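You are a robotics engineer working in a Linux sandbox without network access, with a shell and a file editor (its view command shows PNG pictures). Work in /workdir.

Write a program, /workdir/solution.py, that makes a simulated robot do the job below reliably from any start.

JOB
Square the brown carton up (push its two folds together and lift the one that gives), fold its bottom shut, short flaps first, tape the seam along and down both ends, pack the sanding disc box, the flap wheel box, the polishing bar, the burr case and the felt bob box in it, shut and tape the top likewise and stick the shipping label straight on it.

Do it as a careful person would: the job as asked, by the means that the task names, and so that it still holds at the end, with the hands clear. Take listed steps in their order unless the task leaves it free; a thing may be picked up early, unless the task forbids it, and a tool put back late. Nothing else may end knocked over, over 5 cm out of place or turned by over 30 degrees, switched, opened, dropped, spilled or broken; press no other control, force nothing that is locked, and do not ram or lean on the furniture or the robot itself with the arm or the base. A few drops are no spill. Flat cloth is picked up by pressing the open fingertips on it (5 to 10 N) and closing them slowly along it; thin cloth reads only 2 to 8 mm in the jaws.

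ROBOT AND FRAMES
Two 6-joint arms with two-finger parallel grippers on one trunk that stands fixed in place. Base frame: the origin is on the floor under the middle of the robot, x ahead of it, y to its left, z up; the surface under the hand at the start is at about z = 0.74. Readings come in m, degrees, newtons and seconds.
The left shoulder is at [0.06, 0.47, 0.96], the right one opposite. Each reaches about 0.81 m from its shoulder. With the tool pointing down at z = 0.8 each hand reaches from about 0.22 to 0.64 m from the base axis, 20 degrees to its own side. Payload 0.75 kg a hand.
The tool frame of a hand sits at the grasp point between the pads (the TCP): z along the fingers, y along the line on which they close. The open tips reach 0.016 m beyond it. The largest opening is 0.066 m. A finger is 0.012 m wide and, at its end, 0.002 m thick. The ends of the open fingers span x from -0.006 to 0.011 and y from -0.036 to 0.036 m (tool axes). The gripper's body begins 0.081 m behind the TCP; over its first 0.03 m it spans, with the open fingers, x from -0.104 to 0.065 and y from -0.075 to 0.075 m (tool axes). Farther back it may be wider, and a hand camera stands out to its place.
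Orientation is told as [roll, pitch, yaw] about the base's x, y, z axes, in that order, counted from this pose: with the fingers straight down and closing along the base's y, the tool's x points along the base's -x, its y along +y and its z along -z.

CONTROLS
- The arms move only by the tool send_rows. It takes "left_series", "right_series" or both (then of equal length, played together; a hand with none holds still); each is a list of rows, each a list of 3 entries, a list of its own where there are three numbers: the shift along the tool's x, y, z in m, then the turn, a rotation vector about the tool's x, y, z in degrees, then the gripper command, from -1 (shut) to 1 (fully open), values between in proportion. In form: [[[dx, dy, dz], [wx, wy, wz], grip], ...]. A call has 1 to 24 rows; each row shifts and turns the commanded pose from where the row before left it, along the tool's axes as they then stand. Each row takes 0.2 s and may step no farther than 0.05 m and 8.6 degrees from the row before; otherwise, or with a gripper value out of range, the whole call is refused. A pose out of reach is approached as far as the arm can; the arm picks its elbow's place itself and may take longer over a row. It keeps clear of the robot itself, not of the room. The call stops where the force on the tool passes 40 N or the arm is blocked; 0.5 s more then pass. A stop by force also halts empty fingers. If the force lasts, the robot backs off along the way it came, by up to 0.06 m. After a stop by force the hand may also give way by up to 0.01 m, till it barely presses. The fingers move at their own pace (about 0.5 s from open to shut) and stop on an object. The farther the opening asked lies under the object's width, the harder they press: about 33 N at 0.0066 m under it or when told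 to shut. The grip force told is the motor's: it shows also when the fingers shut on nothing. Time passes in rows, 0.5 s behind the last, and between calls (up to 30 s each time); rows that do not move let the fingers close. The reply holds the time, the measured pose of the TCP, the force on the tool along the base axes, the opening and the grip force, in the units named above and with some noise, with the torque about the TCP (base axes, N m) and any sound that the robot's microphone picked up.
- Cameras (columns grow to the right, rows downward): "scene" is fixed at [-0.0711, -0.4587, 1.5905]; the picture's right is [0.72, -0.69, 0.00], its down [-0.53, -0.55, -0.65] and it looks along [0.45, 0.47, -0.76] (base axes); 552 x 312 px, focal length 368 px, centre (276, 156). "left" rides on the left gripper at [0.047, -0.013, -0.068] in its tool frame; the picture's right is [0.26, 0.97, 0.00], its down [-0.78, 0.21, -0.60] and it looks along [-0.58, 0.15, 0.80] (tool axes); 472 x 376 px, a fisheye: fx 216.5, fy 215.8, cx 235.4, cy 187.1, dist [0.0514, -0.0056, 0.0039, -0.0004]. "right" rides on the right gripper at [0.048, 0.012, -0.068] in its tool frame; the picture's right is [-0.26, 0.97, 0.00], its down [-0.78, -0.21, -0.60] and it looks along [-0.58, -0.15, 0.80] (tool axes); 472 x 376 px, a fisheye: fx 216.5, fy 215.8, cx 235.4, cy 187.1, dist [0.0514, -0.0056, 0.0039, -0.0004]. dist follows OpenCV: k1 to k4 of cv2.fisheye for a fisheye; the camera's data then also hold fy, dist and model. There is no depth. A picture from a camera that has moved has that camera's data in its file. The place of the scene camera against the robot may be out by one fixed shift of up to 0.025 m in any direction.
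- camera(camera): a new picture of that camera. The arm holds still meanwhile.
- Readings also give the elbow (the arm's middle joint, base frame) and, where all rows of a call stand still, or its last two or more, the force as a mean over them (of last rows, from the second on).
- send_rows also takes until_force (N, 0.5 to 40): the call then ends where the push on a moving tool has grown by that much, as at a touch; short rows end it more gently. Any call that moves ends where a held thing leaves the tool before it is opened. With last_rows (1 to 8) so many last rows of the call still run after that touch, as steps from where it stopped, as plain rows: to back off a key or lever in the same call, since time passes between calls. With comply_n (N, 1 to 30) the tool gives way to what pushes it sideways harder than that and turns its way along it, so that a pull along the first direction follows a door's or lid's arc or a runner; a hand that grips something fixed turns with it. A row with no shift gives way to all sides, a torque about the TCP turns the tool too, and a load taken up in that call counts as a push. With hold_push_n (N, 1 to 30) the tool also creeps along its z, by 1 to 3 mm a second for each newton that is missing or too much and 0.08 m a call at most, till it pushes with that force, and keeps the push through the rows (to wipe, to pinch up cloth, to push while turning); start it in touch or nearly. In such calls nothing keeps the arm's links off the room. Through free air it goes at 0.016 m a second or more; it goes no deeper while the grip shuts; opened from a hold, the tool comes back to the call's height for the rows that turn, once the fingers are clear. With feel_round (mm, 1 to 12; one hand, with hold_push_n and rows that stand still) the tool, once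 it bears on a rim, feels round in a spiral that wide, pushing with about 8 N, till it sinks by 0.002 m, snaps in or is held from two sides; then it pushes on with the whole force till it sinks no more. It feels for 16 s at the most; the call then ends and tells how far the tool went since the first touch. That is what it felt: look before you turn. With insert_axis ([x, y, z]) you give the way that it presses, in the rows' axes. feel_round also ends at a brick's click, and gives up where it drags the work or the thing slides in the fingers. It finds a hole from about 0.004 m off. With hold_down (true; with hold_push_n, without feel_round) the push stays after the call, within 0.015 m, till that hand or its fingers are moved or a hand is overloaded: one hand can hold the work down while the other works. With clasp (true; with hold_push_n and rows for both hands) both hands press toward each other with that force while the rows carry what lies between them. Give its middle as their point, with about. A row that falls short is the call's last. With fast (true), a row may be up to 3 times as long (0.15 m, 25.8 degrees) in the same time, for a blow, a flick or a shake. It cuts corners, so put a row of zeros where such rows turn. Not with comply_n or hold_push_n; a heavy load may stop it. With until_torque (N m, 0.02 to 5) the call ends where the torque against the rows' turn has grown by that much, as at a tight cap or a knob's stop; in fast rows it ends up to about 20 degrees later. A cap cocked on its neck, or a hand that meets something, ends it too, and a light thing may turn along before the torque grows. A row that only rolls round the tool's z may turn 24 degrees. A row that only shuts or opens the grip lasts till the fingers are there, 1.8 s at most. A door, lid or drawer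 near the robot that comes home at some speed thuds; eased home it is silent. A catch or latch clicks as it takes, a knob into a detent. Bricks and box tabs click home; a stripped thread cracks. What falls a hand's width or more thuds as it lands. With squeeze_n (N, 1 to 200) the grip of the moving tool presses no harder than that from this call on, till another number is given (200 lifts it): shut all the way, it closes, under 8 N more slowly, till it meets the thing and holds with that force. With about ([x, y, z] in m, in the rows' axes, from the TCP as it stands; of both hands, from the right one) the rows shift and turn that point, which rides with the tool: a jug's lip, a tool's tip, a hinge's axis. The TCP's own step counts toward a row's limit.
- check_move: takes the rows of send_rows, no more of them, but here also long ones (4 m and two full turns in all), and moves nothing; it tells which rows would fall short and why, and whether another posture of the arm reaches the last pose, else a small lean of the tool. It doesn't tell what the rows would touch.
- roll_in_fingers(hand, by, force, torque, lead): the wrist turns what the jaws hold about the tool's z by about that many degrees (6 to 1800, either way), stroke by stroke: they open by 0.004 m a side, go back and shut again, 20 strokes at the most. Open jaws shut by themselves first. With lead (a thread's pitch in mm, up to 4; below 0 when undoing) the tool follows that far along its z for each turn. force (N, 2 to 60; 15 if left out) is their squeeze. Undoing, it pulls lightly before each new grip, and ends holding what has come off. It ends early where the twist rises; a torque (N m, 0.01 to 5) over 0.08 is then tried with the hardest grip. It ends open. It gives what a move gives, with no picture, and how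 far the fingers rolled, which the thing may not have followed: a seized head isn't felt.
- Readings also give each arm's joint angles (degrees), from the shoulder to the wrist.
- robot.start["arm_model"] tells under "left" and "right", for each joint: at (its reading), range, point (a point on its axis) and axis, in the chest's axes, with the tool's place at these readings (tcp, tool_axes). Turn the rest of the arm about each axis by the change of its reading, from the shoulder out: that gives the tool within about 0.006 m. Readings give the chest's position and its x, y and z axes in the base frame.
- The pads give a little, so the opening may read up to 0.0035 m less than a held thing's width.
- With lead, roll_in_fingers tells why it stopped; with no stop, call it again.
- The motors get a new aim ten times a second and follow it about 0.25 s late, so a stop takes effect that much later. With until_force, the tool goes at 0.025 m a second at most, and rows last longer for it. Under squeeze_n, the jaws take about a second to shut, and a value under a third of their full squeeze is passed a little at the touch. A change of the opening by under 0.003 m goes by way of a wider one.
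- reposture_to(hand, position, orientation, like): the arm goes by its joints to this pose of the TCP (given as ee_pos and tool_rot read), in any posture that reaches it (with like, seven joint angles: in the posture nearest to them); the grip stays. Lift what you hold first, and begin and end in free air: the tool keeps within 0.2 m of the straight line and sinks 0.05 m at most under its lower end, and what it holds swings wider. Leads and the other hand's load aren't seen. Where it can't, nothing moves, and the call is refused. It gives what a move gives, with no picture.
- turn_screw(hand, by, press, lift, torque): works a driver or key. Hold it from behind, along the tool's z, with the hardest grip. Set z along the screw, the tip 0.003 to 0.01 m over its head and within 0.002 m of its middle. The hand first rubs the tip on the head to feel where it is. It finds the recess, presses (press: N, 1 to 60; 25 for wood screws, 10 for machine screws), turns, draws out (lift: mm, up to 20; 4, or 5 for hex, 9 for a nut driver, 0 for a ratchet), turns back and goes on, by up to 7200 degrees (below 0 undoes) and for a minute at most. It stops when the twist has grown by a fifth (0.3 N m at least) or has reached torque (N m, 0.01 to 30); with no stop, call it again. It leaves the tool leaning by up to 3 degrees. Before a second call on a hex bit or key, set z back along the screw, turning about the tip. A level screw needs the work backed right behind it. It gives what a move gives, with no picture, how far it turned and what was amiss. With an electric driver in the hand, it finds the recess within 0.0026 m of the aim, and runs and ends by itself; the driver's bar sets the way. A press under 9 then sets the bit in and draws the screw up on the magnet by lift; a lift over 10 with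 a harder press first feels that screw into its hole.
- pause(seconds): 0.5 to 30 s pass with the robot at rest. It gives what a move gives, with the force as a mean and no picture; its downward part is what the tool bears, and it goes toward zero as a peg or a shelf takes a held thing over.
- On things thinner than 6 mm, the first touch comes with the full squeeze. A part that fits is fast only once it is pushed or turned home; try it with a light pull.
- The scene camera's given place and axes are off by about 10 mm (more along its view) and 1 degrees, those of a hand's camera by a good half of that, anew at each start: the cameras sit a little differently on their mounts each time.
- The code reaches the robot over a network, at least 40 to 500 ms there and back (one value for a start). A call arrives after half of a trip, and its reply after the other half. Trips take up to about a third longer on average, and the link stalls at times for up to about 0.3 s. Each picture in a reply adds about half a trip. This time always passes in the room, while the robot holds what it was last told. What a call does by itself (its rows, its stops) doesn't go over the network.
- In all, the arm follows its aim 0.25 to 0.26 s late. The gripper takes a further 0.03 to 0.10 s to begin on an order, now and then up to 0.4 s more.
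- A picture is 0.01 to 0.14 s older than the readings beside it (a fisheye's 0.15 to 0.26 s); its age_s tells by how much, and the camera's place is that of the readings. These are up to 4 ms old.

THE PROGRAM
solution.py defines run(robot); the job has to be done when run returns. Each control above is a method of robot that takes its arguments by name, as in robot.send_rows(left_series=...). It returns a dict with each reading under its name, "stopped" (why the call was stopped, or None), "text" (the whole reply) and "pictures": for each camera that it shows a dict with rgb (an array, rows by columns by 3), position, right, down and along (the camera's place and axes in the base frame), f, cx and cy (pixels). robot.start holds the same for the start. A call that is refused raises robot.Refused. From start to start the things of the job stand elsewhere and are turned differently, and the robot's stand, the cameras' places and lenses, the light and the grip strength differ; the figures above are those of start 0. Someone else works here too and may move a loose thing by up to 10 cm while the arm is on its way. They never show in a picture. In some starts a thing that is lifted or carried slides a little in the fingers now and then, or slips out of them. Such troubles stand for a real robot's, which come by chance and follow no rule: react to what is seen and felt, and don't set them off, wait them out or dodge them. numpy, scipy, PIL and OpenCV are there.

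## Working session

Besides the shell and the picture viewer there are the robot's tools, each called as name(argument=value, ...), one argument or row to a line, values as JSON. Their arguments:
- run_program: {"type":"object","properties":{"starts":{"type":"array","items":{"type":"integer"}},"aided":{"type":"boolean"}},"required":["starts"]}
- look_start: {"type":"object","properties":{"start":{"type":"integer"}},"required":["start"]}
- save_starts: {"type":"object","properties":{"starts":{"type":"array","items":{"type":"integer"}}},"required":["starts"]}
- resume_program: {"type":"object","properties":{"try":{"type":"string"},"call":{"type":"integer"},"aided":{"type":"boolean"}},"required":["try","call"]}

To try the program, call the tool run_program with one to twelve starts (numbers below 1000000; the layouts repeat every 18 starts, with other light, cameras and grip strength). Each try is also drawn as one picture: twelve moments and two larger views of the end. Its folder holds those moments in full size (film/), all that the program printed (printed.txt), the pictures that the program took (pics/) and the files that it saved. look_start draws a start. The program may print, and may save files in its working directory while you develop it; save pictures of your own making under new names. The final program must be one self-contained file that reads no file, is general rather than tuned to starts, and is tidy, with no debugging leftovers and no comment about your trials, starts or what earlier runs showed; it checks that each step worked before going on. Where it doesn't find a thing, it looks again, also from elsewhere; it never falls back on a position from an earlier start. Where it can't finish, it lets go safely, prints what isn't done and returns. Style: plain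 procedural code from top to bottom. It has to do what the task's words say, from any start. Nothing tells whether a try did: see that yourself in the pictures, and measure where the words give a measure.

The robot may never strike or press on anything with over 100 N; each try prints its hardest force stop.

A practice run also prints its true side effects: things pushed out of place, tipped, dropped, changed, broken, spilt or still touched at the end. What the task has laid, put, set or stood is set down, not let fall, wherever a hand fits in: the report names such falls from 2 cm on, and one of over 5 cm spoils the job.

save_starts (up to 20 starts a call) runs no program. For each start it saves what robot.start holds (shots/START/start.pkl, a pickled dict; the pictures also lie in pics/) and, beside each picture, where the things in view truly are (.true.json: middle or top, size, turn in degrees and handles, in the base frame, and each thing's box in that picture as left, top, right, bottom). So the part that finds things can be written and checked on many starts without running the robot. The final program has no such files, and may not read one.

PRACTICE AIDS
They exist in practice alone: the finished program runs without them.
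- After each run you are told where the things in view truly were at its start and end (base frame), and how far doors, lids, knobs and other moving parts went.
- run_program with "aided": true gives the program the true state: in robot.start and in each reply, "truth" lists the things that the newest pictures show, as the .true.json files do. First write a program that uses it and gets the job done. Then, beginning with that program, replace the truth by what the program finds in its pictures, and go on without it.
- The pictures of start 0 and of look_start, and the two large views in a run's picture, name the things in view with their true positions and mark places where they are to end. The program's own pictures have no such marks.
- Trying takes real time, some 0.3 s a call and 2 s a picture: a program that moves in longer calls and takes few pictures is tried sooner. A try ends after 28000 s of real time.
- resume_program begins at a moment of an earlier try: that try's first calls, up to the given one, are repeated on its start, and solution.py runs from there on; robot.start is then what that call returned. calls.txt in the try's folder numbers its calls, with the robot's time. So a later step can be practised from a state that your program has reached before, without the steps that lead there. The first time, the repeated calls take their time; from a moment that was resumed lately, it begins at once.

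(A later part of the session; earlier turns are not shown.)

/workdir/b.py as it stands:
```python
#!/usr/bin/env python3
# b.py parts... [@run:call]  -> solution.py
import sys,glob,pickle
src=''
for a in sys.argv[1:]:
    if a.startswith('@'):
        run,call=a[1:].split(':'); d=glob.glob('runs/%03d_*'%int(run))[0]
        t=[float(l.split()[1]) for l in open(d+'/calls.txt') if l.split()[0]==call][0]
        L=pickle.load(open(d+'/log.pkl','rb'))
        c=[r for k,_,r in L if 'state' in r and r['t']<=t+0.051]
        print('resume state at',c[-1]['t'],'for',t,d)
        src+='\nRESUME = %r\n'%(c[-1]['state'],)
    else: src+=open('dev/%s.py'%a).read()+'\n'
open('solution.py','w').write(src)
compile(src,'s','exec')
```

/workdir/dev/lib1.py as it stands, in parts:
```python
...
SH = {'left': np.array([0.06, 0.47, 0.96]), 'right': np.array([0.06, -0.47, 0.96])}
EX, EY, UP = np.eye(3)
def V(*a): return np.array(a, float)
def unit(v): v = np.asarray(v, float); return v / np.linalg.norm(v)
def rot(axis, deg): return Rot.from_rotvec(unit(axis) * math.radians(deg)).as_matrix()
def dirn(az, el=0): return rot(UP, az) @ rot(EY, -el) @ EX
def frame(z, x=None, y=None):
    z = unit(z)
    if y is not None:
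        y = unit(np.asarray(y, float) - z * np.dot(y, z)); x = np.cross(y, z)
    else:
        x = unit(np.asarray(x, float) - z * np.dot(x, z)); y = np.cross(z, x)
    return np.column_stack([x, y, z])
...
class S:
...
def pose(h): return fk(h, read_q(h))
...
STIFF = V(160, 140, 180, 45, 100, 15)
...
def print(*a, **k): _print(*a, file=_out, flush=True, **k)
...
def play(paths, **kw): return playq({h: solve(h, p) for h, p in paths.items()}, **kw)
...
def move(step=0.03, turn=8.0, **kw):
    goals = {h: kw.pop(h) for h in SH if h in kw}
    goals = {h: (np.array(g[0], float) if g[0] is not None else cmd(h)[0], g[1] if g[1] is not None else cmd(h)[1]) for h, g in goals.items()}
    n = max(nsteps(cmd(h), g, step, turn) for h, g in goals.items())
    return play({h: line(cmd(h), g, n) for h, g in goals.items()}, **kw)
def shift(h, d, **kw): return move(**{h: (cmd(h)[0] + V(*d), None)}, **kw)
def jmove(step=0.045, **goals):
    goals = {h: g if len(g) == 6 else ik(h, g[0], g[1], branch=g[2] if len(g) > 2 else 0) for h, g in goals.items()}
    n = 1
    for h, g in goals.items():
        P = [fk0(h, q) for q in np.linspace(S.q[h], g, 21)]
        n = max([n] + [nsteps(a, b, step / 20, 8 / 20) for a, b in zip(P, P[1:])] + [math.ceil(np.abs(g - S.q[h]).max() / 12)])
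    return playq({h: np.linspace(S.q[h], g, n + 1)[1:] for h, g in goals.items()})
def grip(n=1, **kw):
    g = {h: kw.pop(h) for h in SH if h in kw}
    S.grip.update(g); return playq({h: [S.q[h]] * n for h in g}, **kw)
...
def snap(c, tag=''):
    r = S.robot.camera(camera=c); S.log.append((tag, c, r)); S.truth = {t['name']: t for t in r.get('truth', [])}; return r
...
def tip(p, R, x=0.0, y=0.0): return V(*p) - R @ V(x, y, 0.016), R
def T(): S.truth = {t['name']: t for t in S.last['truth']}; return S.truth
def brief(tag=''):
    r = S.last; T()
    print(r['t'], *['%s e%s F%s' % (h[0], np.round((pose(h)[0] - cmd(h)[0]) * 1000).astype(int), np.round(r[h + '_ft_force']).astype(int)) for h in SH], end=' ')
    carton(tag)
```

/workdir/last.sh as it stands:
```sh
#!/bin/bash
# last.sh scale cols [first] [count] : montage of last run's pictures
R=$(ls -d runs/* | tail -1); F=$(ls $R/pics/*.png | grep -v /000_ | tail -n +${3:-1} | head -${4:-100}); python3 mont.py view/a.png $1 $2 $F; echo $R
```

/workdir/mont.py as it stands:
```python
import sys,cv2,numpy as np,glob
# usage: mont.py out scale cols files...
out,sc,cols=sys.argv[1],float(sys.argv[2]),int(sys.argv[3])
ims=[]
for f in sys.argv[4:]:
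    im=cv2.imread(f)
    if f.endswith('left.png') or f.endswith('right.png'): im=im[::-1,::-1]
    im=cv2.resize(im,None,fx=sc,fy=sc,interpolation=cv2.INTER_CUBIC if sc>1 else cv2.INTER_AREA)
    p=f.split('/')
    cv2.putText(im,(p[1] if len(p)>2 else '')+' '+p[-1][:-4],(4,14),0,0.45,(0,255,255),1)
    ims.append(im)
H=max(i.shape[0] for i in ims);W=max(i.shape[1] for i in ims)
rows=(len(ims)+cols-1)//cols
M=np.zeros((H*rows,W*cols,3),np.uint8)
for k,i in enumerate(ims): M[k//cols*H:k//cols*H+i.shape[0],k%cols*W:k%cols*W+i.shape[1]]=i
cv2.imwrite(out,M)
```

```bash
cd /workdir && R=$(ls -d runs/* | tail -1) && cat $R/out.txt && ./last.sh 1.0 3
```

```text
8.8 l e[-1  1  1] F[-11   8  15] r e[-2 -2 -3] F[0 0 3]  lw=2 [([0.345, 0.15, 0.742], -90.0, 0)]
11.0 l e[-2  1  0] F[-12   9  17] r e[0 1 0] F[-3 -5  2]  lw=2 [([0.345, 0.162, 0.742], -90.0, 0)]
12.8 l e[3 1 0] F[-5 21  5] r e[3 1 2] F[ -6 -26   2]  lw=2 [([0.35, 0.164, 0.742], -91.0, 0)]
14.2 l e[3 1 1] F[-2 15  1] r e[2 2 2] F[ 5 -8 -3] 4 lw=4 [([0.35, 0.163, 0.742], -91.0, 0)]
15.6 l e[4 1 0] F[-3 20  2] r e[ 2  2 -1] F[  0 -20  -3] 7 lw=6 [([0.35, 0.163, 0.742], -91.0, 0)]
17.0 l e[4 1 0] F[ 0 12  1] r e[4 1 1] F[  0 -14  -2] 12 lw=12 [([0.351, 0.163, 0.742], -91.0, 0)]
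18.6 l e[5 0 1] F[-1  8  6] r e[2 1 0] F[ 0 -9 -3] 20 lw=20 [([0.351, 0.163, 0.742], -91.0, 0)]
20.6 l e[5 0 1] F[ 0  6 10] r e[2 0 0] F[ 0 -5 -3] 35 lw=35 [([0.35, 0.162, 0.742], -91.0, 0)]
22.5 l e[5 0 1] F[ 0  5 11] r e[ 2 -1  1] F[-2 -9  1] 60 lw=60 [([0.351, 0.161, 0.742], -91.0, 0)]
24.6 l e[ 0  0 -2] F[2 2 1] r e[0 0 1] F[-3 -8  1]  lw=61 rw=61 [([0.347, 0.162, 0.744], -90.0, 1)]
27.4 l e[-1  2 -4] F[-3  6  2] r e[-2 -1  1] F[3 2 1] 65 lw=65 rw=65 [([0.346, 0.052, 0.744], -91.0, 1)]
29.2 l e[ 0  1 -3] F[ 2  0 -1] r e[1 3 7] F[-3 -6  6] 85 lw=88 rw=88 [([0.347, 0.051, 0.745], -90.0, 2)]
30.6 l e[ 0  2 -3] F[1 3 1] r e[ 0  3 10] F[-4 -8  8] 98 lw=101 rw=101 [([0.347, 0.051, 0.745], -90.0, 2)]
32.1 l e[ 1  2 -3] F[0 3 0] r e[ 0  5 17] F[-4 -8 12]  lw=102 rw=102 [([0.348, 0.051, 0.746], -90.0, 2)]
34.1 l e[-1 -2 -2] F[ 3 -1 -4] r e[ 0  6 16] F[-1 -4 12]  lw=101 rw=101 [([0.348, 0.05, 0.742], -90.0, 0)]
36.1 l e[-1 -4  0] F[-1  0 -3] r e[ 0  6 16] F[-1 -2 12]  rw=101 [([0.348, 0.05, 0.742], -90.0, 0)]
37.6 l e[-1 -3  1] F[ 0  0 -4] r e[1 2 6] F[-3 -7  4] 110 lw=110 rw=110 [([0.348, 0.05, 0.742], -90.0, 0)]
Traceback (most recent call last):
  File "solution.py", line 134, in run
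    try: main()
         ~~~~^^
  File "solution.py", line 175, in main
    move(right=Rr(x + x0, z - 0.003, 0, -1), step=0.012, push={'right': 0 * u}); brief(a)
    ~~~~^^^^^^^^^^^^^^^^^^^^^^^^^^^^^^^^^^^^^^^^^^^^^^^^^^^^^^^^^^^^^^^^^^^^^^^
  File "solution.py", line 112, in move
    return play({h: line(cmd(h), g, n) for h, g in goals.items()}, **kw)
  File "solution.py", line 106, in play
    def play(paths, **kw): return playq({h: solve(h, p) for h, p in paths.items()}, **kw)
                                            ~~~~~^^^^^^
  File "solution.py", line 104, in solve
    q = ik(h, p, R, q); out.append(q)
  File "solution.py", line 44, in ik
    if (q < QLO).any() or (q > QHI).any(): raise RuntimeError('limit %s %s %s' % (h, p, q))
                                           ^^^^^^^^^^^^^^^^^^^^^^^^^^^^^^^^^^^^^^^^^^^^^^^^
RuntimeError: limit right [0.345  0.0391 0.8886] [61.4925 62.8521 18.9348 -3.13   99.7631 63.1425]

runs/011_start13
```

View /workdir/view/a.png

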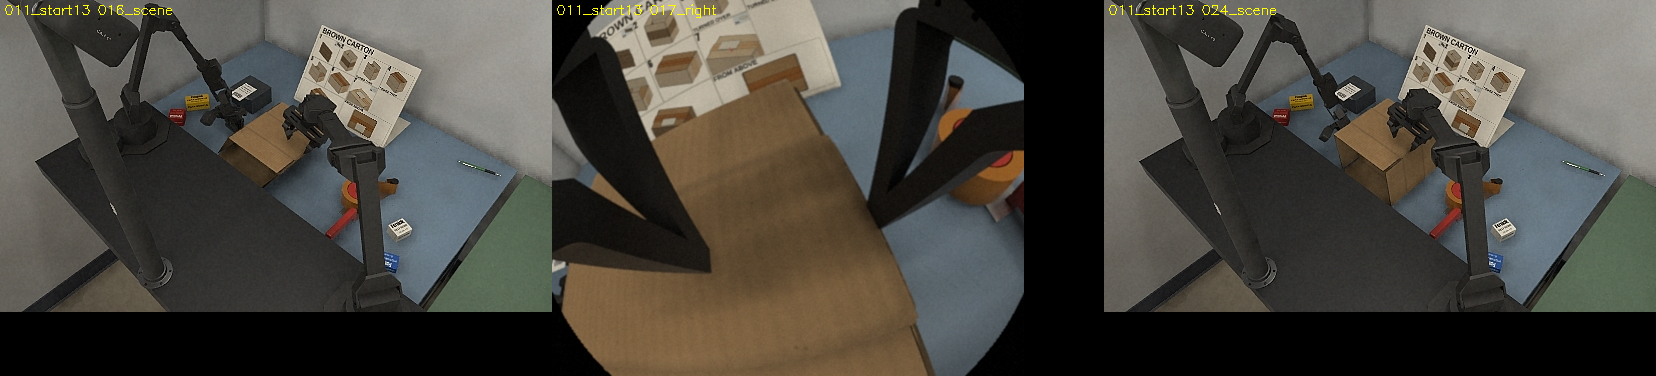

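```bash
cd /workdir
cat > dev/e7.py <<'EOF'
def main():
    snap('scene')
    u = dirn(-90); v = np.cross(UP, u); o = V(0.345, 0.05, 0.742) - 0.11 * u
    def Rr(a, z, t, finger=1, p=0):
        R = rot(u, p) @ frame(-u * math.sin(math.radians(t)) - UP * math.cos(math.radians(t)), x=-v); return tip(o + a * u + z * UP, R, 0, -0.033 * finger)
    def arc(a, r=0.15): return 0.22 + r * math.cos(math.radians(a)), r * math.sin(math.radians(a))
    x, z = arc(112); move(right=Rr(x - 0.062, z - 0.003, 4, -1, 15), step=0.012); brief()
    x, z = arc(120); move(right=Rr(x - 0.062, z - 0.003, 4, -1, 15), step=0.012); brief()
    print(pose('right'), x, z)
    for a in [120, 110, 100, 90, 80, 70, 90, 100, 110, 130, 120, 110, 100, 90, 80, 100, 120, 140, 130, 120, 110, 100, 90, 80]:
        x, z = arc(a, 0.14)
        move(right=Rr(x, z, 10, 1, 20), step=0.012); brief(a)
        if a == 140: snap('scene')
    S.last = S.robot.pause(seconds=3); brief()
    snap('scene')
EOF
./b.py lib1 e7 @11:22
```

```text
resume state at 37.6 for 37.6 runs/011_start13
```

resume_program(
  try="011_start13",
  call=22,
  aided=true,
)

```text
start 13: the program ran to its end; ended at 81 s after 30 calls; force stops 0; side effects: to carton right is still touched; picture: runs/012_start13/film.png
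truly, at the start (base frame, m): brown carton middle [0.345, 0.15, 0.742], turned -90.0 degrees; sanding disc box middle [0.244, 0.519, 0.759], turned 133.0 degrees; brown carton inside top [0.303, 0.15, 0.818], turned -90.0 degrees; flap wheel box middle [0.354, 0.532, 0.758], turned -36.0 degrees; polishing bar middle [0.556, 0.234, 0.753], turned 130.0 degrees; burr case middle [0.271, -0.387, 0.751], turned 114.0 degrees; felt bob box middle [0.384, -0.366, 0.757], turned -19.0 degrees; shipping label middle [0.473, 0.395, 0.815], turned -90.0 degrees; brown carton back wall middle [0.345, 0.0, 0.751], turned to 178.0 degrees (shut 90.0, open 0.0); brown carton back top flap middle [0.431, 0.0, 0.751], turned to 0.0 degrees (shut 90.0, open 0.0); brown carton back bottom flap middle [0.259, 0.0, 0.751], turned to 0.0 degrees (shut 90.0, open 0.0); brown carton front top flap middle [0.431, 0.15, 0.742], turned to 0.0 degrees (shut 90.0, open 0.0); brown carton left wall middle [0.345, 0.185, 0.748], turned to 2.0 degrees (shut 90.0, open 0.0); brown carton front bottom flap middle [0.259, 0.15, 0.742], turned to 0.0 degrees (shut 90.0, open 0.0); brown carton left top flap middle [0.428, 0.185, 0.748], turned to 0.0 degrees (shut 90.0, open 0.0); red tape gun middle [0.363, -0.215, 0.769], turned 0.0 degrees
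truly, at the end (base frame, m): brown carton middle [0.336, 0.014, 0.742], turned -85.0 degrees; sanding disc box middle [0.244, 0.519, 0.759], turned 133.0 degrees; brown carton inside top [0.294, 0.011, 0.818], turned -85.0 degrees; flap wheel box middle [0.354, 0.532, 0.758], turned -36.0 degrees; polishing bar middle [0.556, 0.234, 0.753], turned 130.0 degrees; burr case middle [0.271, -0.387, 0.751], turned 114.0 degrees; felt bob box middle [0.384, -0.366, 0.757], turned -19.0 degrees; shipping label middle [0.473, 0.395, 0.815], turned -90.0 degrees; brown carton back wall middle [0.335, 0.028, 0.895], turned to 84.7 degrees (shut 90.0, open 0.0); brown carton right wall middle [0.345, -0.09, 0.819], turned to 95.3 degrees (shut 90.0, open 0.0); brown carton back bottom flap middle [0.249, 0.021, 0.895], turned to 0.0 degrees (shut 90.0, open 0.0); brown carton back top flap middle [0.421, 0.035, 0.895], turned to 0.0 degrees (shut 90.0, open 0.0); brown carton right bottom flap middle [0.263, -0.097, 0.818], turned to -0.0 degrees (shut 90.0, open 0.0); brown carton right top flap middle [0.427, -0.083, 0.818], turned to -0.0 degrees (shut 90.0, open 0.0); brown carton front bottom flap middle [0.25, 0.007, 0.742], turned to 0.1 degrees (shut 90.0, open 0.0); brown carton front top flap middle [0.422, 0.021, 0.742], turned to 0.1 degrees (shut 90.0, open 0.0)
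truly, parts that move: brown carton back wall turns from 90 (shut) to 0 (open) degrees: 178 at the start, 45 to 178 on the way, 84.7 at the end; brown carton back top flap turns from 90 (shut) to 0 (open) degrees: 0 at the start, 0 to 0 on the way, 0 at the end; brown carton back bottom flap turns from 90 (shut) to 0 (open) degrees: 0 at the start, 0 to 0 on the way, 0 at the end; brown carton front top flap turns from 90 (shut) to 0 (open) degrees: 0 at the start, 0 to 0.1 on the way, 0.1 at the end; brown carton left wall turns from 90 (shut) to 0 (open) degrees: 2 at the start, 2 to 135 on the way, 121.8 at the end; brown carton front bottom flap turns from 90 (shut) to 0 (open) degrees: 0 at the start, 0 to 0.1 on the way, 0.1 at the end; brown carton left top flap turns from 90 (shut) to 0 (open) degrees: 0 at the start, 0 to 0 on the way, 0 at the end; brown carton left bottom flap turns from 90 (shut) to 0 (open) degrees: 0 at the start, 0 to 0 on the way, 0 at the end
```

```bash
cd /workdir && R=$(ls -d runs/* | tail -1) && cat $R/out.txt && ./last.sh 1.0 3
```

```text
39.6 l e[ 0 -2  2] F[-1 -1 -3] r e[-2  2 10] F[3 9 7]  lw=112 rw=112 [([0.348, 0.05, 0.742], -90.0, 0)]
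40.8 l e[ 1 -2  2] F[ 1  0 -2] r e[ 0  4 10] F[-2 -4  7]  lw=120 rw=120 [([0.348, 0.05, 0.742], -90.0, 0)]
(array([0.341 , 0.0471, 0.8924]), array([[-0.9603, -0.0336,  0.2768],
       [-0.0071,  0.9954,  0.096 ],
       [-0.2787,  0.0902, -0.9561]])) 0.14500000000000002 0.1299038105676658
42.0 l e[ 1 -2  2] F[ 0  0 -3] r e[-1 -2 -6] F[ 3  8 -1] 120 lw=132 rw=132 [([0.344, 0.018, 0.742], -87.0, 0)]
43.4 l e[ 1 -3  2] F[ 0  1 -3] r e[-1  0 -1] F[3 7 2] 110 lw=122 rw=122 [([0.344, 0.018, 0.742], -87.0, 0)]
44.8 l e[ 1 -2  3] F[ 1 -1 -2] r e[-1  0  4] F[4 8 4] 100 lw=112 rw=112 [([0.344, 0.018, 0.742], -87.0, 0)]
46.2 l e[ 1 -2  3] F[ 2  0 -2] r e[0 2 9] F[3 8 5] 90 lw=103 rw=103 [([0.344, 0.018, 0.742], -87.0, 0)]
47.6 l e[ 1 -2  3] F[ 1  0 -3] r e[ 2  1 14] F[ 3  5 10] 80 rw=94 [([0.344, 0.018, 0.742], -87.0, 0)]
49.0 l e[ 2 -2  4] F[ 0  0 -2] r e[ 3  2 21] F[ 1  3 13] 70 rw=85 [([0.344, 0.018, 0.742], -87.0, 0)]
50.8 l e[ 2 -2  3] F[ 2  0 -2] r e[0 4 9] F[-1 -3  7] 90 lw=104 rw=104 [([0.344, 0.018, 0.742], -87.0, 0)]
52.2 l e[ 2 -2  3] F[ 2  1 -2] r e[-1  1  4] F[-3 -5  3] 100 lw=113 rw=113 [([0.344, 0.018, 0.742], -87.0, 0)]
53.6 l e[ 2 -2  3] F[ 1 -1 -1] r e[-1  0 -1] F[-4 -6  0] 110 lw=122 rw=122 [([0.344, 0.018, 0.742], -87.0, 0)]
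55.4 l e[ 2 -2  4] F[ 2  1 -2] r e[1 0 3] F[-3 -9  4] 130 lw=135 rw=135 [([0.344, 0.034, 0.742], -88.0, 0)]
56.8 l e[ 2 -2  4] F[ 1  0 -2] r e[-2 -1 -2] F[3 9 1] 120 lw=130 rw=130 [([0.342, 0.024, 0.742], -87.0, 0)]
58.2 l e[ 2 -2  4] F[ 2  0 -2] r e[-1 -1  0] F[2 8 2] 110 lw=121 rw=121 [([0.342, 0.021, 0.742], -87.0, 0)]
59.6 l e[ 3 -2  4] F[ 2  0 -1] r e[-2  0  2] F[3 8 3] 100 lw=115 rw=115 [([0.34, 0.012, 0.742], -86.0, 0)]
61.0 l e[ 3 -2  4] F[ 1  0 -1] r e[-1  2  7] F[2 6 5] 90 lw=106 rw=106 [([0.34, 0.012, 0.742], -86.0, 0)]
62.5 l e[ 3 -1  5] F[ 2  0 -2] r e[ 0  2 14] F[3 6 9] 80 rw=97 [([0.34, 0.012, 0.742], -86.0, 0)]
64.3 l e[ 2 -2  5] F[ 1  0 -2] r e[-2  1  1] F[-3 -5  3] 100 lw=115 rw=115 [([0.34, 0.012, 0.742], -86.0, 0)]
66.1 l e[ 2 -2  5] F[ 1  1 -2] r e[ 0 -2 -1] F[-2 -8  1] 120 lw=130 rw=130 [([0.341, 0.023, 0.742], -86.0, 0)]
67.9 l e[ 2 -2  5] F[ 1  0 -2] r e[ 4  1 20] F[ -4 -12  15] 140 lw=135 rw=135 [([0.345, 0.053, 0.742], -87.0, 0)]
69.8 l e[ 3 -2  5] F[ 1  0 -1] r e[-1  0  2] F[ 4 10  3] 130 lw=135 rw=135 [([0.339, 0.034, 0.742], -86.0, 0)]
71.2 l e[ 3 -2  5] F[ 1  0 -2] r e[-2 -2 -2] F[2 9 2] 120 lw=130 rw=130 [([0.338, 0.023, 0.742], -85.0, 0)]
72.6 l e[ 3 -2  5] F[ 1  0 -1] r e[-1 -1  0] F[3 8 2] 110 lw=122 rw=122 [([0.338, 0.019, 0.742], -85.0, 0)]
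74.0 l e[ 3 -2  5] F[ 1  0 -2] r e[-2 -1  2] F[3 9 2] 100 rw=114 [([0.336, 0.014, 0.742], -85.0, 0)]
75.4 l e[ 3 -2  5] F[ 1  0 -1] r e[0 1 9] F[2 8 6] 90 rw=105 [([0.336, 0.014, 0.742], -85.0, 0)]
76.8 l e[ 3 -2  5] F[ 2  0 -1] r e[ 2  1 15] F[ 3  6 10] 80 rw=96 [([0.336, 0.014, 0.742], -85.0, 0)]
80.6 l e[ 3 -2  6] F[ 1  1 -1] r e[ 2  1 14] F[2 5 8]  rw=95 [([0.336, 0.014, 0.742], -85.0, 0)]
runs/012_start13
```

```bash
cd /workdir && cat > dev/e7.py <<'EOF'
def main():
    snap('scene')
    u = dirn(-90); v = np.cross(UP, u)
    def org(): return V(*T()['brown carton']['centre'][:2], 0.742) - 0.11 * u
    def ang(): return 180 - T()['brown carton back wall']['now']
    def Rr(a, z, t): R = frame(-u * math.sin(math.radians(t)) - UP * math.cos(math.radians(t)), x=u); return tip(o + a * u + z * UP, R, 0.008)
    def arc(a, r=0.15): return 0.22 + r * math.cos(math.radians(a)), r * math.sin(math.radians(a))
    def free():
        shift('right', [0, -0.01, 0.07], step=0.01); brief('lifted')
        S.last = S.robot.pause(seconds=3); brief()
    free()
    for top, wait in [(128, 0), (135, 0), (135, 10)]:
        o = org(); a0 = ang(); x, z = arc(a0)
        move(right=Rr(x - 0.02, z + 0.03, 25))
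        move(right=Rr(x - 0.02, z + 0.002, 25), step=0.006, push={'right': -6 * UP}); brief()
        play({'right': [Rr(arc(a)[0] - 0.02, arc(a)[1] + 0.004, 25) for a in np.linspace(a0, top, 12)]}, push={'right': -2 * UP}); brief(top)
        if wait: S.last = S.robot.pause(seconds=wait)
        S.push['right'] = np.zeros(3)
        free()
    snap('scene')
EOF
./b.py lib1 e7 @12:24
```

```text
resume state at 39.6 for 39.6 runs/012_start13
```

resume_program(
  try="012_start13",
  call=24,
  aided=true,
)

```text
start 13: the program ran to its end; ended at 92 s after 17 calls; force stops 0; side effects: none; picture: runs/013_start13/film.png
truly, at the start (base frame, m): brown carton middle [0.345, 0.15, 0.742], turned -90.0 degrees; sanding disc box middle [0.244, 0.519, 0.759], turned 133.0 degrees; brown carton inside top [0.303, 0.15, 0.818], turned -90.0 degrees; flap wheel box middle [0.354, 0.532, 0.758], turned -36.0 degrees; polishing bar middle [0.556, 0.234, 0.753], turned 130.0 degrees; burr case middle [0.271, -0.387, 0.751], turned 114.0 degrees; felt bob box middle [0.384, -0.366, 0.757], turned -19.0 degrees; shipping label middle [0.473, 0.395, 0.815], turned -90.0 degrees; brown carton back wall middle [0.345, 0.0, 0.751], turned to 178.0 degrees (shut 90.0, open 0.0); brown carton back top flap middle [0.431, 0.0, 0.751], turned to 0.0 degrees (shut 90.0, open 0.0); brown carton back bottom flap middle [0.259, 0.0, 0.751], turned to 0.0 degrees (shut 90.0, open 0.0); brown carton front top flap middle [0.431, 0.15, 0.742], turned to 0.0 degrees (shut 90.0, open 0.0); brown carton left wall middle [0.345, 0.185, 0.748], turned to 2.0 degrees (shut 90.0, open 0.0); brown carton front bottom flap middle [0.259, 0.15, 0.742], turned to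 0.0 degrees (shut 90.0, open 0.0); brown carton left top flap middle [0.428, 0.185, 0.748], turned to 0.0 degrees (shut 90.0, open 0.0); red tape gun middle [0.363, -0.215, 0.769], turned 0.0 degrees
truly, at the end (base frame, m): sanding disc box middle [0.244, 0.519, 0.759], turned 133.0 degrees; brown carton inside top [0.299, 0.12, 0.818], turned -90.0 degrees; flap wheel box middle [0.354, 0.532, 0.758], turned -36.0 degrees; polishing bar middle [0.556, 0.234, 0.753], turned 130.0 degrees; burr case middle [0.271, -0.387, 0.751], turned 114.0 degrees; felt bob box middle [0.384, -0.366, 0.757], turned -19.0 degrees; shipping label middle [0.473, 0.395, 0.815], turned -90.0 degrees; brown carton left wall middle [0.341, 0.169, 0.788], turned to 34.2 degrees (shut 90.0, open 0.0); brown carton left bottom flap middle [0.259, 0.169, 0.787], turned to 0.0 degrees (shut 90.0, open 0.0); brown carton left top flap middle [0.424, 0.17, 0.787], turned to 0.0 degrees (shut 90.0, open 0.0); brown carton back wall middle [0.342, -0.004, 0.83], turned to 145.8 degrees (shut 90.0, open 0.0); brown carton front bottom flap middle [0.255, 0.12, 0.742], turned to 0.1 degrees (shut 90.0, open 0.0); brown carton front top flap middle [0.428, 0.121, 0.742], turned to 0.0 degrees (shut 90.0, open 0.0); brown carton back bottom flap middle [0.256, -0.004, 0.83], turned to 0.0 degrees (shut 90.0, open 0.0); brown carton back top flap middle [0.428, -0.003, 0.83], turned to 0.0 degrees (shut 90.0, open 0.0); label feeder middle [0.511, 0.395, 0.777], turned -90.0 degrees
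truly, parts that move: brown carton back wall turns from 90 (shut) to 0 (open) degrees: 178 at the start, 68.5 to 178 on the way, 145.8 at the end; brown carton back top flap turns from 90 (shut) to 0 (open) degrees: 0 at the start, 0 to 0 on the way, 0 at the end; brown carton back bottom flap turns from 90 (shut) to 0 (open) degrees: 0 at the start, 0 to 0 on the way, 0 at the end; brown carton front top flap turns from 90 (shut) to 0 (open) degrees: 0 at the start, 0 to 0 on the way, 0 at the end; brown carton left wall turns from 90 (shut) to 0 (open) degrees: 2 at the start, 2 to 111.5 on the way, 34.2 at the end; brown carton front bottom flap turns from 90 (shut) to 0 (open) degrees: 0 at the start, 0 to 0.1 on the way, 0.1 at the end; brown carton left top flap turns from 90 (shut) to 0 (open) degrees: 0 at the start, 0 to 0 on the way, 0 at the end; brown carton right wall turns from 90 (shut) to 0 (open) degrees: 110.3 at the start, 30.4 to 111.5 on the way, 34.2 at the end
```

```bash
cd /workdir && R=$(ls -d runs/* | tail -1) && cat $R/out.txt && ./last.sh 1.0 3
```

```text
42.5 l e[ 1 -2  2] F[ 0 -1 -3] r e[ 0  1 -3] F[ 0  0 -3] lifted lw=57 rw=57 [([0.347, 0.085, 0.742], -90.0, 0)]
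46.3 l e[ 1 -2  3] F[ 1 -1 -3] r e[0 1 0] F[ 1  1 -1]  lw=57 rw=57 [([0.347, 0.085, 0.742], -90.0, 0)]
51.4 l e[ 2 -2  3] F[ 0  1 -3] r e[ -4  -8 -14] F[0 0 3]  lw=46 rw=46 [([0.344, 0.102, 0.742], -90.0, 0)]
54.6 l e[ 2 -2  4] F[ 2  0 -3] r e[-1 -2 -8] F[-5 -8  0] 128 lw=46 rw=46 [([0.344, 0.102, 0.742], -90.0, 0)]
57.0 l e[ 2 -2  4] F[ 2  0 -2] r e[ 0  0 -7] F[ 1  1 -3] lifted lw=46 rw=46 [([0.344, 0.102, 0.742], -90.0, 0)]
60.8 l e[ 3 -2  4] F[ 1  0 -2] r e[ 0  1 -4] F[ 2  2 -2]  lw=46 rw=46 [([0.344, 0.102, 0.742], -90.0, 0)]
64.7 l e[ 2 -2  5] F[ 1  0 -1] r e[ -5  -8 -15] F[0 1 3]  lw=37 rw=37 [([0.343, 0.112, 0.742], -90.0, 0)]
67.9 l e[ 2 -2  5] F[ 2  0 -1] r e[ -1  -2 -11] F[ -5 -10   0] 135 lw=37 rw=37 [([0.343, 0.112, 0.742], -90.0, 0)]
70.3 l e[ 3 -2  5] F[ 2  1 -1] r e[ 1  0 -8] F[ 0  1 -4] lifted lw=37 [([0.343, 0.112, 0.742], -90.0, 0)]
74.1 l e[ 3 -2  5] F[ 1  1 -1] r e[ 1  0 -5] F[ 1  1 -1]  lw=37 [([0.343, 0.112, 0.742], -90.0, 0)]
78.3 l e[ 3 -2  5] F[1 0 0] r e[ -7  -7 -15] F[-1 -1  3]  lw=30 rw=30 [([0.342, 0.12, 0.744], -90.0, 1)]
81.6 l e[ 3 -2  6] F[ 1  1 -1] r e[-2  0 -9] F[-4 -9  0] 135 lw=34 rw=34 [([0.342, 0.12, 0.742], -90.0, 0)]
Traceback (most recent call last):
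  File "solution.py", line 134, in run
    try: main()
         ~~~~^^
  File "solution.py", line 163, in main
    free()
    ~~~~^^
  File "solution.py", line 153, in free
    shift('right', [0, -0.01, 0.07], step=0.01); brief('lifted')
    ~~~~~^^^^^^^^^^^^^^^^^^^^^^^^^^^^^^^^^^^^^^
  File "solution.py", line 113, in shift
    def shift(h, d, **kw): return move(**{h: (cmd(h)[0] + V(*d), None)}, **kw)
                                  ~~~~^^^^^^^^^^^^^^^^^^^^^^^^^^^^^^^^^^^^^^^^
  File "solution.py", line 112, in move
    return play({h: line(cmd(h), g, n) for h, g in goals.items()}, **kw)
  File "solution.py", line 106, in play
    def play(paths, **kw): return playq({h: solve(h, p) for h, p in paths.items()}, **kw)
                                            ~~~~~^^^^^^
  File "solution.py", line 104, in solve
    q = ik(h, p, R, q); out.append(q)
  File "solution.py", line 44, in ik
    if (q < QLO).any() or (q > QHI).any(): raise RuntimeError('limit %s %s %s' % (h, p, q))
                                           ^^^^^^^^^^^^^^^^^^^^^^^^^^^^^^^^^^^^^^^^^^^^^^^^
RuntimeError: limit right [0.343  0.1211 0.9224] [ 61.5469  62.4205  16.8506   8.9172  80.3315 -26.5914]

runs/013_start13
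```

```bash
cd /workdir && grep -n " 42.0 \| 55.4 " runs/012*/calls.txt; cat > dev/e7.py <<'EOF'
def main():
    snap('scene')
    def free():
        shift('right', [0, -0.01, 0.03], step=0.01); brief('lifted')
        shift('right', [0, -0.01, 0.02], step=0.01); brief('lifted')
        shift('right', [0, -0.01, 0.03], step=0.01); brief('lifted')
        S.last = S.robot.pause(seconds=3); brief()
    free()
EOF
./b.py lib1 e7 @12:26
```

```text
26:26 42.0 s send_rows
35:35 55.4 s send_rows
resume state at 42.0 for 42.0 runs/012_start13
```

resume_program(
  try="012_start13",
  call=26,
  aided=true,
)

```text
start 13: the program ran to its end; ended at 51 s after 5 calls; force stops 0; side effects: none; picture: runs/014_start13/film.png
truly, at the start (base frame, m): brown carton middle [0.345, 0.15, 0.742], turned -90.0 degrees; sanding disc box middle [0.244, 0.519, 0.759], turned 133.0 degrees; brown carton inside top [0.303, 0.15, 0.818], turned -90.0 degrees; flap wheel box middle [0.354, 0.532, 0.758], turned -36.0 degrees; polishing bar middle [0.556, 0.234, 0.753], turned 130.0 degrees; burr case middle [0.271, -0.387, 0.751], turned 114.0 degrees; felt bob box middle [0.384, -0.366, 0.757], turned -19.0 degrees; shipping label middle [0.473, 0.395, 0.815], turned -90.0 degrees; brown carton back wall middle [0.345, 0.0, 0.751], turned to 178.0 degrees (shut 90.0, open 0.0); brown carton back top flap middle [0.431, 0.0, 0.751], turned to 0.0 degrees (shut 90.0, open 0.0); brown carton back bottom flap middle [0.259, 0.0, 0.751], turned to 0.0 degrees (shut 90.0, open 0.0); brown carton front top flap middle [0.431, 0.15, 0.742], turned to 0.0 degrees (shut 90.0, open 0.0); brown carton left wall middle [0.345, 0.185, 0.748], turned to 2.0 degrees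 (shut 90.0, open 0.0); brown carton front bottom flap middle [0.259, 0.15, 0.742], turned to 0.0 degrees (shut 90.0, open 0.0); brown carton left top flap middle [0.428, 0.185, 0.748], turned to 0.0 degrees (shut 90.0, open 0.0); red tape gun middle [0.363, -0.215, 0.769], turned 0.0 degrees
truly, at the end (base frame, m): brown carton middle [0.342, 0.049, 0.742], turned -89.0 degrees; sanding disc box middle [0.244, 0.519, 0.759], turned 133.0 degrees; brown carton inside top [0.3, 0.049, 0.818], turned -89.0 degrees; flap wheel box middle [0.354, 0.532, 0.758], turned -36.0 degrees; polishing bar middle [0.556, 0.234, 0.753], turned 130.0 degrees; burr case middle [0.271, -0.387, 0.751], turned 114.0 degrees; felt bob box middle [0.384, -0.366, 0.757], turned -19.0 degrees; shipping label middle [0.473, 0.395, 0.815], turned -90.0 degrees; brown carton back wall middle [0.342, 0.016, 0.892], turned to 102.9 degrees (shut 90.0, open 0.0); brown carton back bottom flap middle [0.256, 0.015, 0.892], turned to 0.0 degrees (shut 90.0, open 0.0); brown carton back top flap middle [0.429, 0.018, 0.892], turned to 0.0 degrees (shut 90.0, open 0.0); brown carton right wall middle [0.344, -0.079, 0.816], turned to 77.1 degrees (shut 90.0, open 0.0); brown carton right bottom flap middle [0.262, -0.081, 0.816], turned to -0.0 degrees (shut 90.0, open 0.0); brown carton right top flap middle [0.426, -0.077, 0.816], turned to -0.0 degrees (shut 90.0, open 0.0); brown carton left wall middle [0.34, 0.145, 0.817], turned to 77.1 degrees (shut 90.0, open 0.0); label feeder middle [0.511, 0.395, 0.777], turned -90.0 degrees
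truly, parts that move: brown carton back wall turns from 90 (shut) to 0 (open) degrees: 178 at the start, 48 to 178 on the way, 102.9 at the end; brown carton back top flap turns from 90 (shut) to 0 (open) degrees: 0 at the start, 0 to 0 on the way, 0 at the end; brown carton back bottom flap turns from 90 (shut) to 0 (open) degrees: 0 at the start, 0 to 0 on the way, 0 at the end; brown carton front top flap turns from 90 (shut) to 0 (open) degrees: 0 at the start, 0 to 0 on the way, 0 at the end; brown carton left wall turns from 90 (shut) to 0 (open) degrees: 2 at the start, 2 to 132 on the way, 77.1 at the end; brown carton front bottom flap turns from 90 (shut) to 0 (open) degrees: 0 at the start, 0 to 0.1 on the way, 0.1 at the end; brown carton left top flap turns from 90 (shut) to 0 (open) degrees: 0 at the start, 0 to 0 on the way, 0 at the end; brown carton right wall turns from 90 (shut) to 0 (open) degrees: 110.3 at the start, 77.1 to 132 on the way, 77.1 at the end
```

```bash
cd /workdir && R=$(ls -d runs/* | tail -1) && cat $R/out.txt
```

```text
44.0 l e[ 1 -2  3] F[ 1  0 -2] r e[-1 -2 -5] F[4 6 0] lifted lw=111 rw=111 [([0.342, 0.049, 0.742], -89.0, 0)]
45.5 l e[ 1 -2  3] F[ 2  1 -2] r e[-2 -1 -6] F[ 3  7 -1] lifted lw=80 rw=80 [([0.342, 0.049, 0.742], -89.0, 0)]
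47.1 l e[ 1 -2  3] F[ 1  0 -2] r e[-2  0 -3] F[ 0  1 -2] lifted lw=77 rw=77 [([0.342, 0.049, 0.742], -89.0, 0)]
50.8 l e[ 2 -2  3] F[ 0  1 -2] r e[ 0  1 -1] F[ 0  2 -3]  lw=77 rw=77 [([0.342, 0.049, 0.742], -89.0, 0)]
```

```bash
cd /workdir && cat > dev/e7.py <<'EOF'
def main():
    snap('scene')
    def free():
        shift('right', [0, -0.01, 0.03], step=0.01); brief('lifted')
        shift('right', [0, -0.01, 0.02], step=0.005); brief('lifted')
        shift('right', [0, -0.01, 0.03], step=0.005); brief('lifted')
        S.last = S.robot.pause(seconds=3); brief()
    S.last = S.robot.pause(seconds=20); brief()
    free()
    snap('scene')
EOF
./b.py lib1 e7 @12:35
```

```text
resume state at 55.4 for 55.4 runs/012_start13
```

resume_program(
  try="012_start13",
  call=35,
  aided=true,
)

```text
start 13: the program ran to its end; ended at 87 s after 7 calls; force stops 0; side effects: none; picture: runs/015_start13/film.png
truly, at the start (base frame, m): brown carton middle [0.345, 0.15, 0.742], turned -90.0 degrees; sanding disc box middle [0.244, 0.519, 0.759], turned 133.0 degrees; brown carton inside top [0.303, 0.15, 0.818], turned -90.0 degrees; flap wheel box middle [0.354, 0.532, 0.758], turned -36.0 degrees; polishing bar middle [0.556, 0.234, 0.753], turned 130.0 degrees; burr case middle [0.271, -0.387, 0.751], turned 114.0 degrees; felt bob box middle [0.384, -0.366, 0.757], turned -19.0 degrees; shipping label middle [0.473, 0.395, 0.815], turned -90.0 degrees; brown carton back wall middle [0.345, 0.0, 0.751], turned to 178.0 degrees (shut 90.0, open 0.0); brown carton back top flap middle [0.431, 0.0, 0.751], turned to 0.0 degrees (shut 90.0, open 0.0); brown carton back bottom flap middle [0.259, 0.0, 0.751], turned to 0.0 degrees (shut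 90.0, open 0.0); brown carton front top flap middle [0.431, 0.15, 0.742], turned to 0.0 degrees (shut 90.0, open 0.0); brown carton left wall middle [0.345, 0.185, 0.748], turned to 2.0 degrees (shut 90.0, open 0.0); brown carton front bottom flap middle [0.259, 0.15, 0.742], turned to 0.0 degrees (shut 90.0, open 0.0); brown carton left top flap middle [0.428, 0.185, 0.748], turned to 0.0 degrees (shut 90.0, open 0.0); red tape gun middle [0.363, -0.215, 0.769], turned 0.0 degrees
truly, at the end (base frame, m): brown carton middle [0.341, 0.048, 0.742], turned -89.0 degrees; sanding disc box middle [0.244, 0.519, 0.759], turned 133.0 degrees; brown carton inside top [0.298, 0.047, 0.818], turned -89.0 degrees; flap wheel box middle [0.354, 0.532, 0.758], turned -36.0 degrees; polishing bar middle [0.556, 0.234, 0.753], turned 130.0 degrees; burr case middle [0.271, -0.387, 0.751], turned 114.0 degrees; felt bob box middle [0.384, -0.366, 0.757], turned -19.0 degrees; shipping label middle [0.473, 0.395, 0.815], turned -90.0 degrees; brown carton back wall middle [0.34, 0.056, 0.895], turned to 87.1 degrees (shut 90.0, open 0.0); brown carton back bottom flap middle [0.254, 0.054, 0.895], turned to 0.0 degrees (shut 90.0, open 0.0); brown carton back top flap middle [0.427, 0.058, 0.895], turned to 0.0 degrees (shut 90.0, open 0.0); brown carton right wall middle [0.343, -0.06, 0.819], turned to 92.9 degrees (shut 90.0, open 0.0); brown carton right bottom flap middle [0.261, -0.061, 0.818], turned to 0.0 degrees (shut 90.0, open 0.0); brown carton right top flap middle [0.425, -0.058, 0.818], turned to 0.0 degrees (shut 90.0, open 0.0); brown carton left wall middle [0.338, 0.164, 0.818], turned to 92.9 degrees (shut 90.0, open 0.0); brown carton left bottom flap middle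 [0.256, 0.162, 0.818], turned to -0.0 degrees (shut 90.0, open 0.0)
truly, parts that move: brown carton back wall turns from 90 (shut) to 0 (open) degrees: 178 at the start, 45 to 178 on the way, 87.1 at the end; brown carton back top flap turns from 90 (shut) to 0 (open) degrees: 0 at the start, 0 to 0 on the way, 0 at the end; brown carton back bottom flap turns from 90 (shut) to 0 (open) degrees: 0 at the start, 0 to 0 on the way, 0 at the end; brown carton front top flap turns from 90 (shut) to 0 (open) degrees: 0 at the start, 0 to 0.1 on the way, 0.1 at the end; brown carton left wall turns from 90 (shut) to 0 (open) degrees: 2 at the start, 2 to 135 on the way, 92.9 at the end; brown carton front bottom flap turns from 90 (shut) to 0 (open) degrees: 0 at the start, 0 to 0.1 on the way, 0.1 at the end; brown carton left top flap turns from 90 (shut) to 0 (open) degrees: 0 at the start, 0 to 0 on the way, -0 at the end; brown carton right wall turns from 90 (shut) to 0 (open) degrees: 110.3 at the start, 85.4 to 135 on the way, 92.9 at the end
```

```bash
cd /workdir && R=$(ls -d runs/* | tail -1) && cat $R/out.txt; tail -1 $R/calls.txt
```

```text
76.7 l e[ 3 -2  5] F[ 0 -1 -1] r e[1 2 3] F[ 0 -4  8]  lw=135 rw=135 [([0.344, 0.036, 0.742], -88.0, 0)]
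78.3 l e[ 3 -2  5] F[ 0  0 -1] r e[ 0 -2 -7] F[ 4  7 -1] lifted lw=123 rw=123 [([0.341, 0.047, 0.742], -89.0, 0)]
80.1 l e[ 3 -2  5] F[1 0 0] r e[-1 -2 -7] F[ 2  9 -1] lifted lw=107 rw=107 [([0.341, 0.048, 0.742], -89.0, 0)]
82.3 l e[ 3 -2  6] F[ 1  0 -1] r e[-1 -1 -6] F[ 0  3 -3] lifted lw=93 rw=93 [([0.341, 0.048, 0.742], -89.0, 0)]
86.1 l e[ 3 -2  6] F[ 1  2 -2] r e[-1 -1 -4] F[2 5 0]  lw=93 rw=93 [([0.341, 0.048, 0.742], -89.0, 0)]
42 86.4 s camera
```

```bash
cd /workdir
cat > dev/lib2.py <<'EOF'
def sind(a): return math.sin(math.radians(a))
def cosd(a): return math.cos(math.radians(a))
def tbox():
    t = T(); w = t['brown carton back wall']; a = unit(w['axis']); d = V(*w['pivot']) - w['centre']; d = unit(d - a * (a @ d))
    u = rot(a, 0.91) @ d; n = np.cross(a, u); th = 180 - w['now']
    return V(*w['centre']) - 0.00175 * n - 0.075 * (cosd(th) * u + sind(th) * n), u, a, th
def look():
    snap('scene'); S.last = S.robot.pause(seconds=0.5)
def wait(s): S.last = S.robot.pause(seconds=s)
SIDE = {'left': -1, 'right': 1}
def turn90(c, u, ext0, to, way=1, lift=0.0):
    """ext0: (lo, hi) extents along v and UP about c."""
    v = np.cross(UP, u)
    def hands(c, psi, gap):
        out = {}
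        for h, s in SIDE.items():
            lean_ = rot(-u, psi) @ UP
            R = frame(-s * u * cosd(42) - lean_ * sind(42), x=-lean_)
            out[h] = tip(c + s * u * (0.1135 + gap), R, -0.0035)
        return out
    S.grip.update(left=0.6, right=0.6)
    jmove(**hands(c + UP * 0.10, -45 * way, 0.035))
    move(**hands(c, -45 * way, 0.02)); 
    move(**hands(c, -45 * way, 0.0), step=0.005)
    move(**hands(c, -45 * way, -0.003), step=0.001, push={h: -s * u * 6 for h, s in SIDE.items()}); brief('clasp')
    corners = np.array([v * a + UP * b for a in ext0[0] for b in ext0[1]])
    path = []
    for k in np.linspace(0, 1, 16):
        low = (corners @ rot(-u, 90 * way * k).T)[:, 2].min()
        p = c + (to - c) * k; p[2] = c[2] + ext0[1][0] - low + 0.012
        path.append(hands(p, (90 * k - 45) * way, -0.003))
    play({h: [p[h] for p in path[:8]] for h in SH}); brief('half'); snap('scene')
    play({h: [p[h] for p in path[8:]] for h in SH}); brief('turned'); print(tbox())
    p = p - UP * 0.013
    move(**hands(p, 45 * way, -0.003), step=0.004); brief('down')
    move(**hands(p, 45 * way, 0.005), step=0.002, push={h: 0 * u for h in SH})
    move(**hands(p + UP * 0.01, 45 * way, 0.035), step=0.01); brief('free'); print(tbox())
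EOF
cat > dev/e8.py <<'EOF'
def main():
    look(); c, u, a, th = tbox(); print(c, u, a, th)
    shift('right', [0, -0.1, 0.02])
    u = unit(u * [1, 1, 0])
    turn90(c, u, [(-0.124, 0.124), (-0.0785, 0.0785)], V(0.37, 0.03, 0))
    look(); c, u, a, th = tbox(); u = unit(u * [1, 1, 0]); v = np.cross(UP, u)
    def hands(b, el, r=0.047, off=0.0035):
        out = {}
        for h, s in SIDE.items():
            R = frame(-s * u * cosd(el) - UP * sind(el), x=-UP)
            out[h] = tip(c + UP * (0.044 + r * cosd(b) + off * sind(b)) + s * u * (0.11 - r * sind(b) + off * cosd(b)), R, -0.0035 if b < el else 0.0085)
        return out
    move(**hands(-35, 30))
    def go(*bs):
        path = [hands(b, min(55, 30 + max(b, 0) * 0.3)) for b in bs]
        play({h: [p[h] for p in path] for h in SH}); brief(bs[-1])
    go(*range(-30, 46, 5)); go(*range(50, 91, 5)); go(95, 100, 105); go(110, 115, 120); go(125, 130, 135)
    snap('scene'); snap('right')
    go(*range(130, 39, -10)); look(); brief()
    go(*range(50, 136, 5)); wait(10); go(*range(130, 39, -10))
    go(*range(50, 136, 5)); wait(20); go(*range(130, 39, -10))
    snap('scene'); snap('right'); snap('left')
EOF
./b.py lib1 lib2 e8 @15:42
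```

```text
resume state at 82.3 for 86.4 runs/015_start13
```

resume_program(
  try="015_start13",
  call=42,
  aided=true,
)

```text
start 13: the program ran to its end; ended at 103 s after 8 calls; force stops 0; side effects: to carton right is still touched; to carton left is still touched; picture: runs/016_start13/film.png
truly, at the start (base frame, m): brown carton middle [0.345, 0.15, 0.742], turned -90.0 degrees; sanding disc box middle [0.244, 0.519, 0.759], turned 133.0 degrees; brown carton inside top [0.303, 0.15, 0.818], turned -90.0 degrees; flap wheel box middle [0.354, 0.532, 0.758], turned -36.0 degrees; polishing bar middle [0.556, 0.234, 0.753], turned 130.0 degrees; burr case middle [0.271, -0.387, 0.751], turned 114.0 degrees; felt bob box middle [0.384, -0.366, 0.757], turned -19.0 degrees; shipping label middle [0.473, 0.395, 0.815], turned -90.0 degrees; brown carton back wall middle [0.345, 0.0, 0.751], turned to 178.0 degrees (shut 90.0, open 0.0); brown carton back top flap middle [0.431, 0.0, 0.751], turned to 0.0 degrees (shut 90.0, open 0.0); brown carton back bottom flap middle [0.259, 0.0, 0.751], turned to 0.0 degrees (shut 90.0, open 0.0); brown carton front top flap middle [0.431, 0.15, 0.742], turned to 0.0 degrees (shut 90.0, open 0.0); brown carton left wall middle [0.345, 0.185, 0.748], turned to 2.0 degrees (shut 90.0, open 0.0); brown carton front bottom flap middle [0.259, 0.15, 0.742], turned to 0.0 degrees (shut 90.0, open 0.0); brown carton left top flap middle [0.428, 0.185, 0.748], turned to 0.0 degrees (shut 90.0, open 0.0); red tape gun middle [0.363, -0.215, 0.769], turned 0.0 degrees
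truly, at the end (base frame, m): brown carton middle [0.344, 0.052, 0.742], turned -89.0 degrees; sanding disc box middle [0.244, 0.519, 0.759], turned 133.0 degrees; flap wheel box middle [0.354, 0.532, 0.758], turned -36.0 degrees; polishing bar middle [0.556, 0.234, 0.753], turned 130.0 degrees; burr case middle [0.271, -0.387, 0.751], turned 114.0 degrees; felt bob box middle [0.384, -0.366, 0.757], turned -19.0 degrees; shipping label middle [0.473, 0.395, 0.815], turned -90.0 degrees; brown carton left wall middle [0.342, 0.165, 0.819], turned to 90.6 degrees (shut 90.0, open 0.0); brown carton right wall middle [0.346, -0.059, 0.819], turned to 90.6 degrees (shut 90.0, open 0.0); brown carton left bottom flap middle [0.26, 0.164, 0.819], turned to -0.0 degrees (shut 90.0, open 0.0); brown carton right bottom flap middle [0.263, -0.06, 0.818], turned to 0.0 degrees (shut 90.0, open 0.0); brown carton left top flap middle [0.424, 0.167, 0.819], turned to -0.0 degrees (shut 90.0, open 0.0); brown carton right top flap middle [0.428, -0.057, 0.818], turned to 0.0 degrees (shut 90.0, open 0.0); brown carton back wall middle [0.344, 0.054, 0.895], turned to 89.4 degrees (shut 90.0, open 0.0); red tape gun middle [0.363, -0.215, 0.769], turned 0.0 degrees; brown carton back bottom flap middle [0.258, 0.053, 0.895], turned to 0.0 degrees (shut 90.0, open 0.0)
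truly, parts that move: brown carton back wall turns from 90 (shut) to 0 (open) degrees: 178 at the start, 45 to 178 on the way, 89.4 at the end; brown carton back top flap turns from 90 (shut) to 0 (open) degrees: 0 at the start, 0 to 0 on the way, 0 at the end; brown carton back bottom flap turns from 90 (shut) to 0 (open) degrees: 0 at the start, 0 to 0 on the way, 0 at the end; brown carton front top flap turns from 90 (shut) to 0 (open) degrees: 0 at the start, 0 to 0 on the way, 0 at the end; brown carton left wall turns from 90 (shut) to 0 (open) degrees: 2 at the start, 2 to 135 on the way, 90.6 at the end; brown carton front bottom flap turns from 90 (shut) to 0 (open) degrees: 0 at the start, 0 to 0.1 on the way, 0.1 at the end; brown carton left top flap turns from 90 (shut) to 0 (open) degrees: 0 at the start, 0 to 0 on the way, -0 at the end; brown carton right wall turns from 90 (shut) to 0 (open) degrees: 135 at the start, 90.6 to 135 on the way, 90.6 at the end
```

```bash
cd /workdir && R=$(ls -d runs/* | tail -1) && cat $R/out.txt; tail -1 $R/calls.txt; ./last.sh 1.0 3 2
```

```text
[0.3401 0.0524 0.8183] [ 0.02   -0.9998 -0.0023] [-0.9998 -0.02    0.    ] 92.9
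103.3 l e[ 3  3 -1] F[-5 18  7] r e[ 3 -1  0] F[ -4 -19   8] clasp lw=91 rw=91 [([0.344, 0.052, 0.742], -89.0, 0)]
Traceback (most recent call last):
  File "solution.py", line 134, in run
    try: main()
         ~~~~^^
  File "solution.py", line 187, in main
    turn90(c, u, [(-0.124, 0.124), (-0.0785, 0.0785)], V(0.37, 0.03, 0))
    ~~~~~~^^^^^^^^^^^^^^^^^^^^^^^^^^^^^^^^^^^^^^^^^^^^^^^^^^^^^^^^^^^^^^
  File "solution.py", line 176, in turn90
    play({h: [p[h] for p in path[:8]] for h in SH}); brief('half'); snap('scene')
    ~~~~^^^^^^^^^^^^^^^^^^^^^^^^^^^^^^^^^^^^^^^^^^^
  File "solution.py", line 106, in play
    def play(paths, **kw): return playq({h: solve(h, p) for h, p in paths.items()}, **kw)
                                            ~~~~~^^^^^^
  File "solution.py", line 104, in solve
    q = ik(h, p, R, q); out.append(q)
  File "solution.py", line 44, in ik
    if (q < QLO).any() or (q > QHI).any(): raise RuntimeError('limit %s %s %s' % (h, p, q))
                                           ^^^^^^^^^^^^^^^^^^^^^^^^^^^^^^^^^^^^^^^^^^^^^^^^
RuntimeError: limit left [0.3399 0.1725 0.872 ] [ -35.8797    8.7281  140.6723 -123.7124   28.3767 -172.765 ]

50 103.3 s send_rows
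runs/016_start13
```

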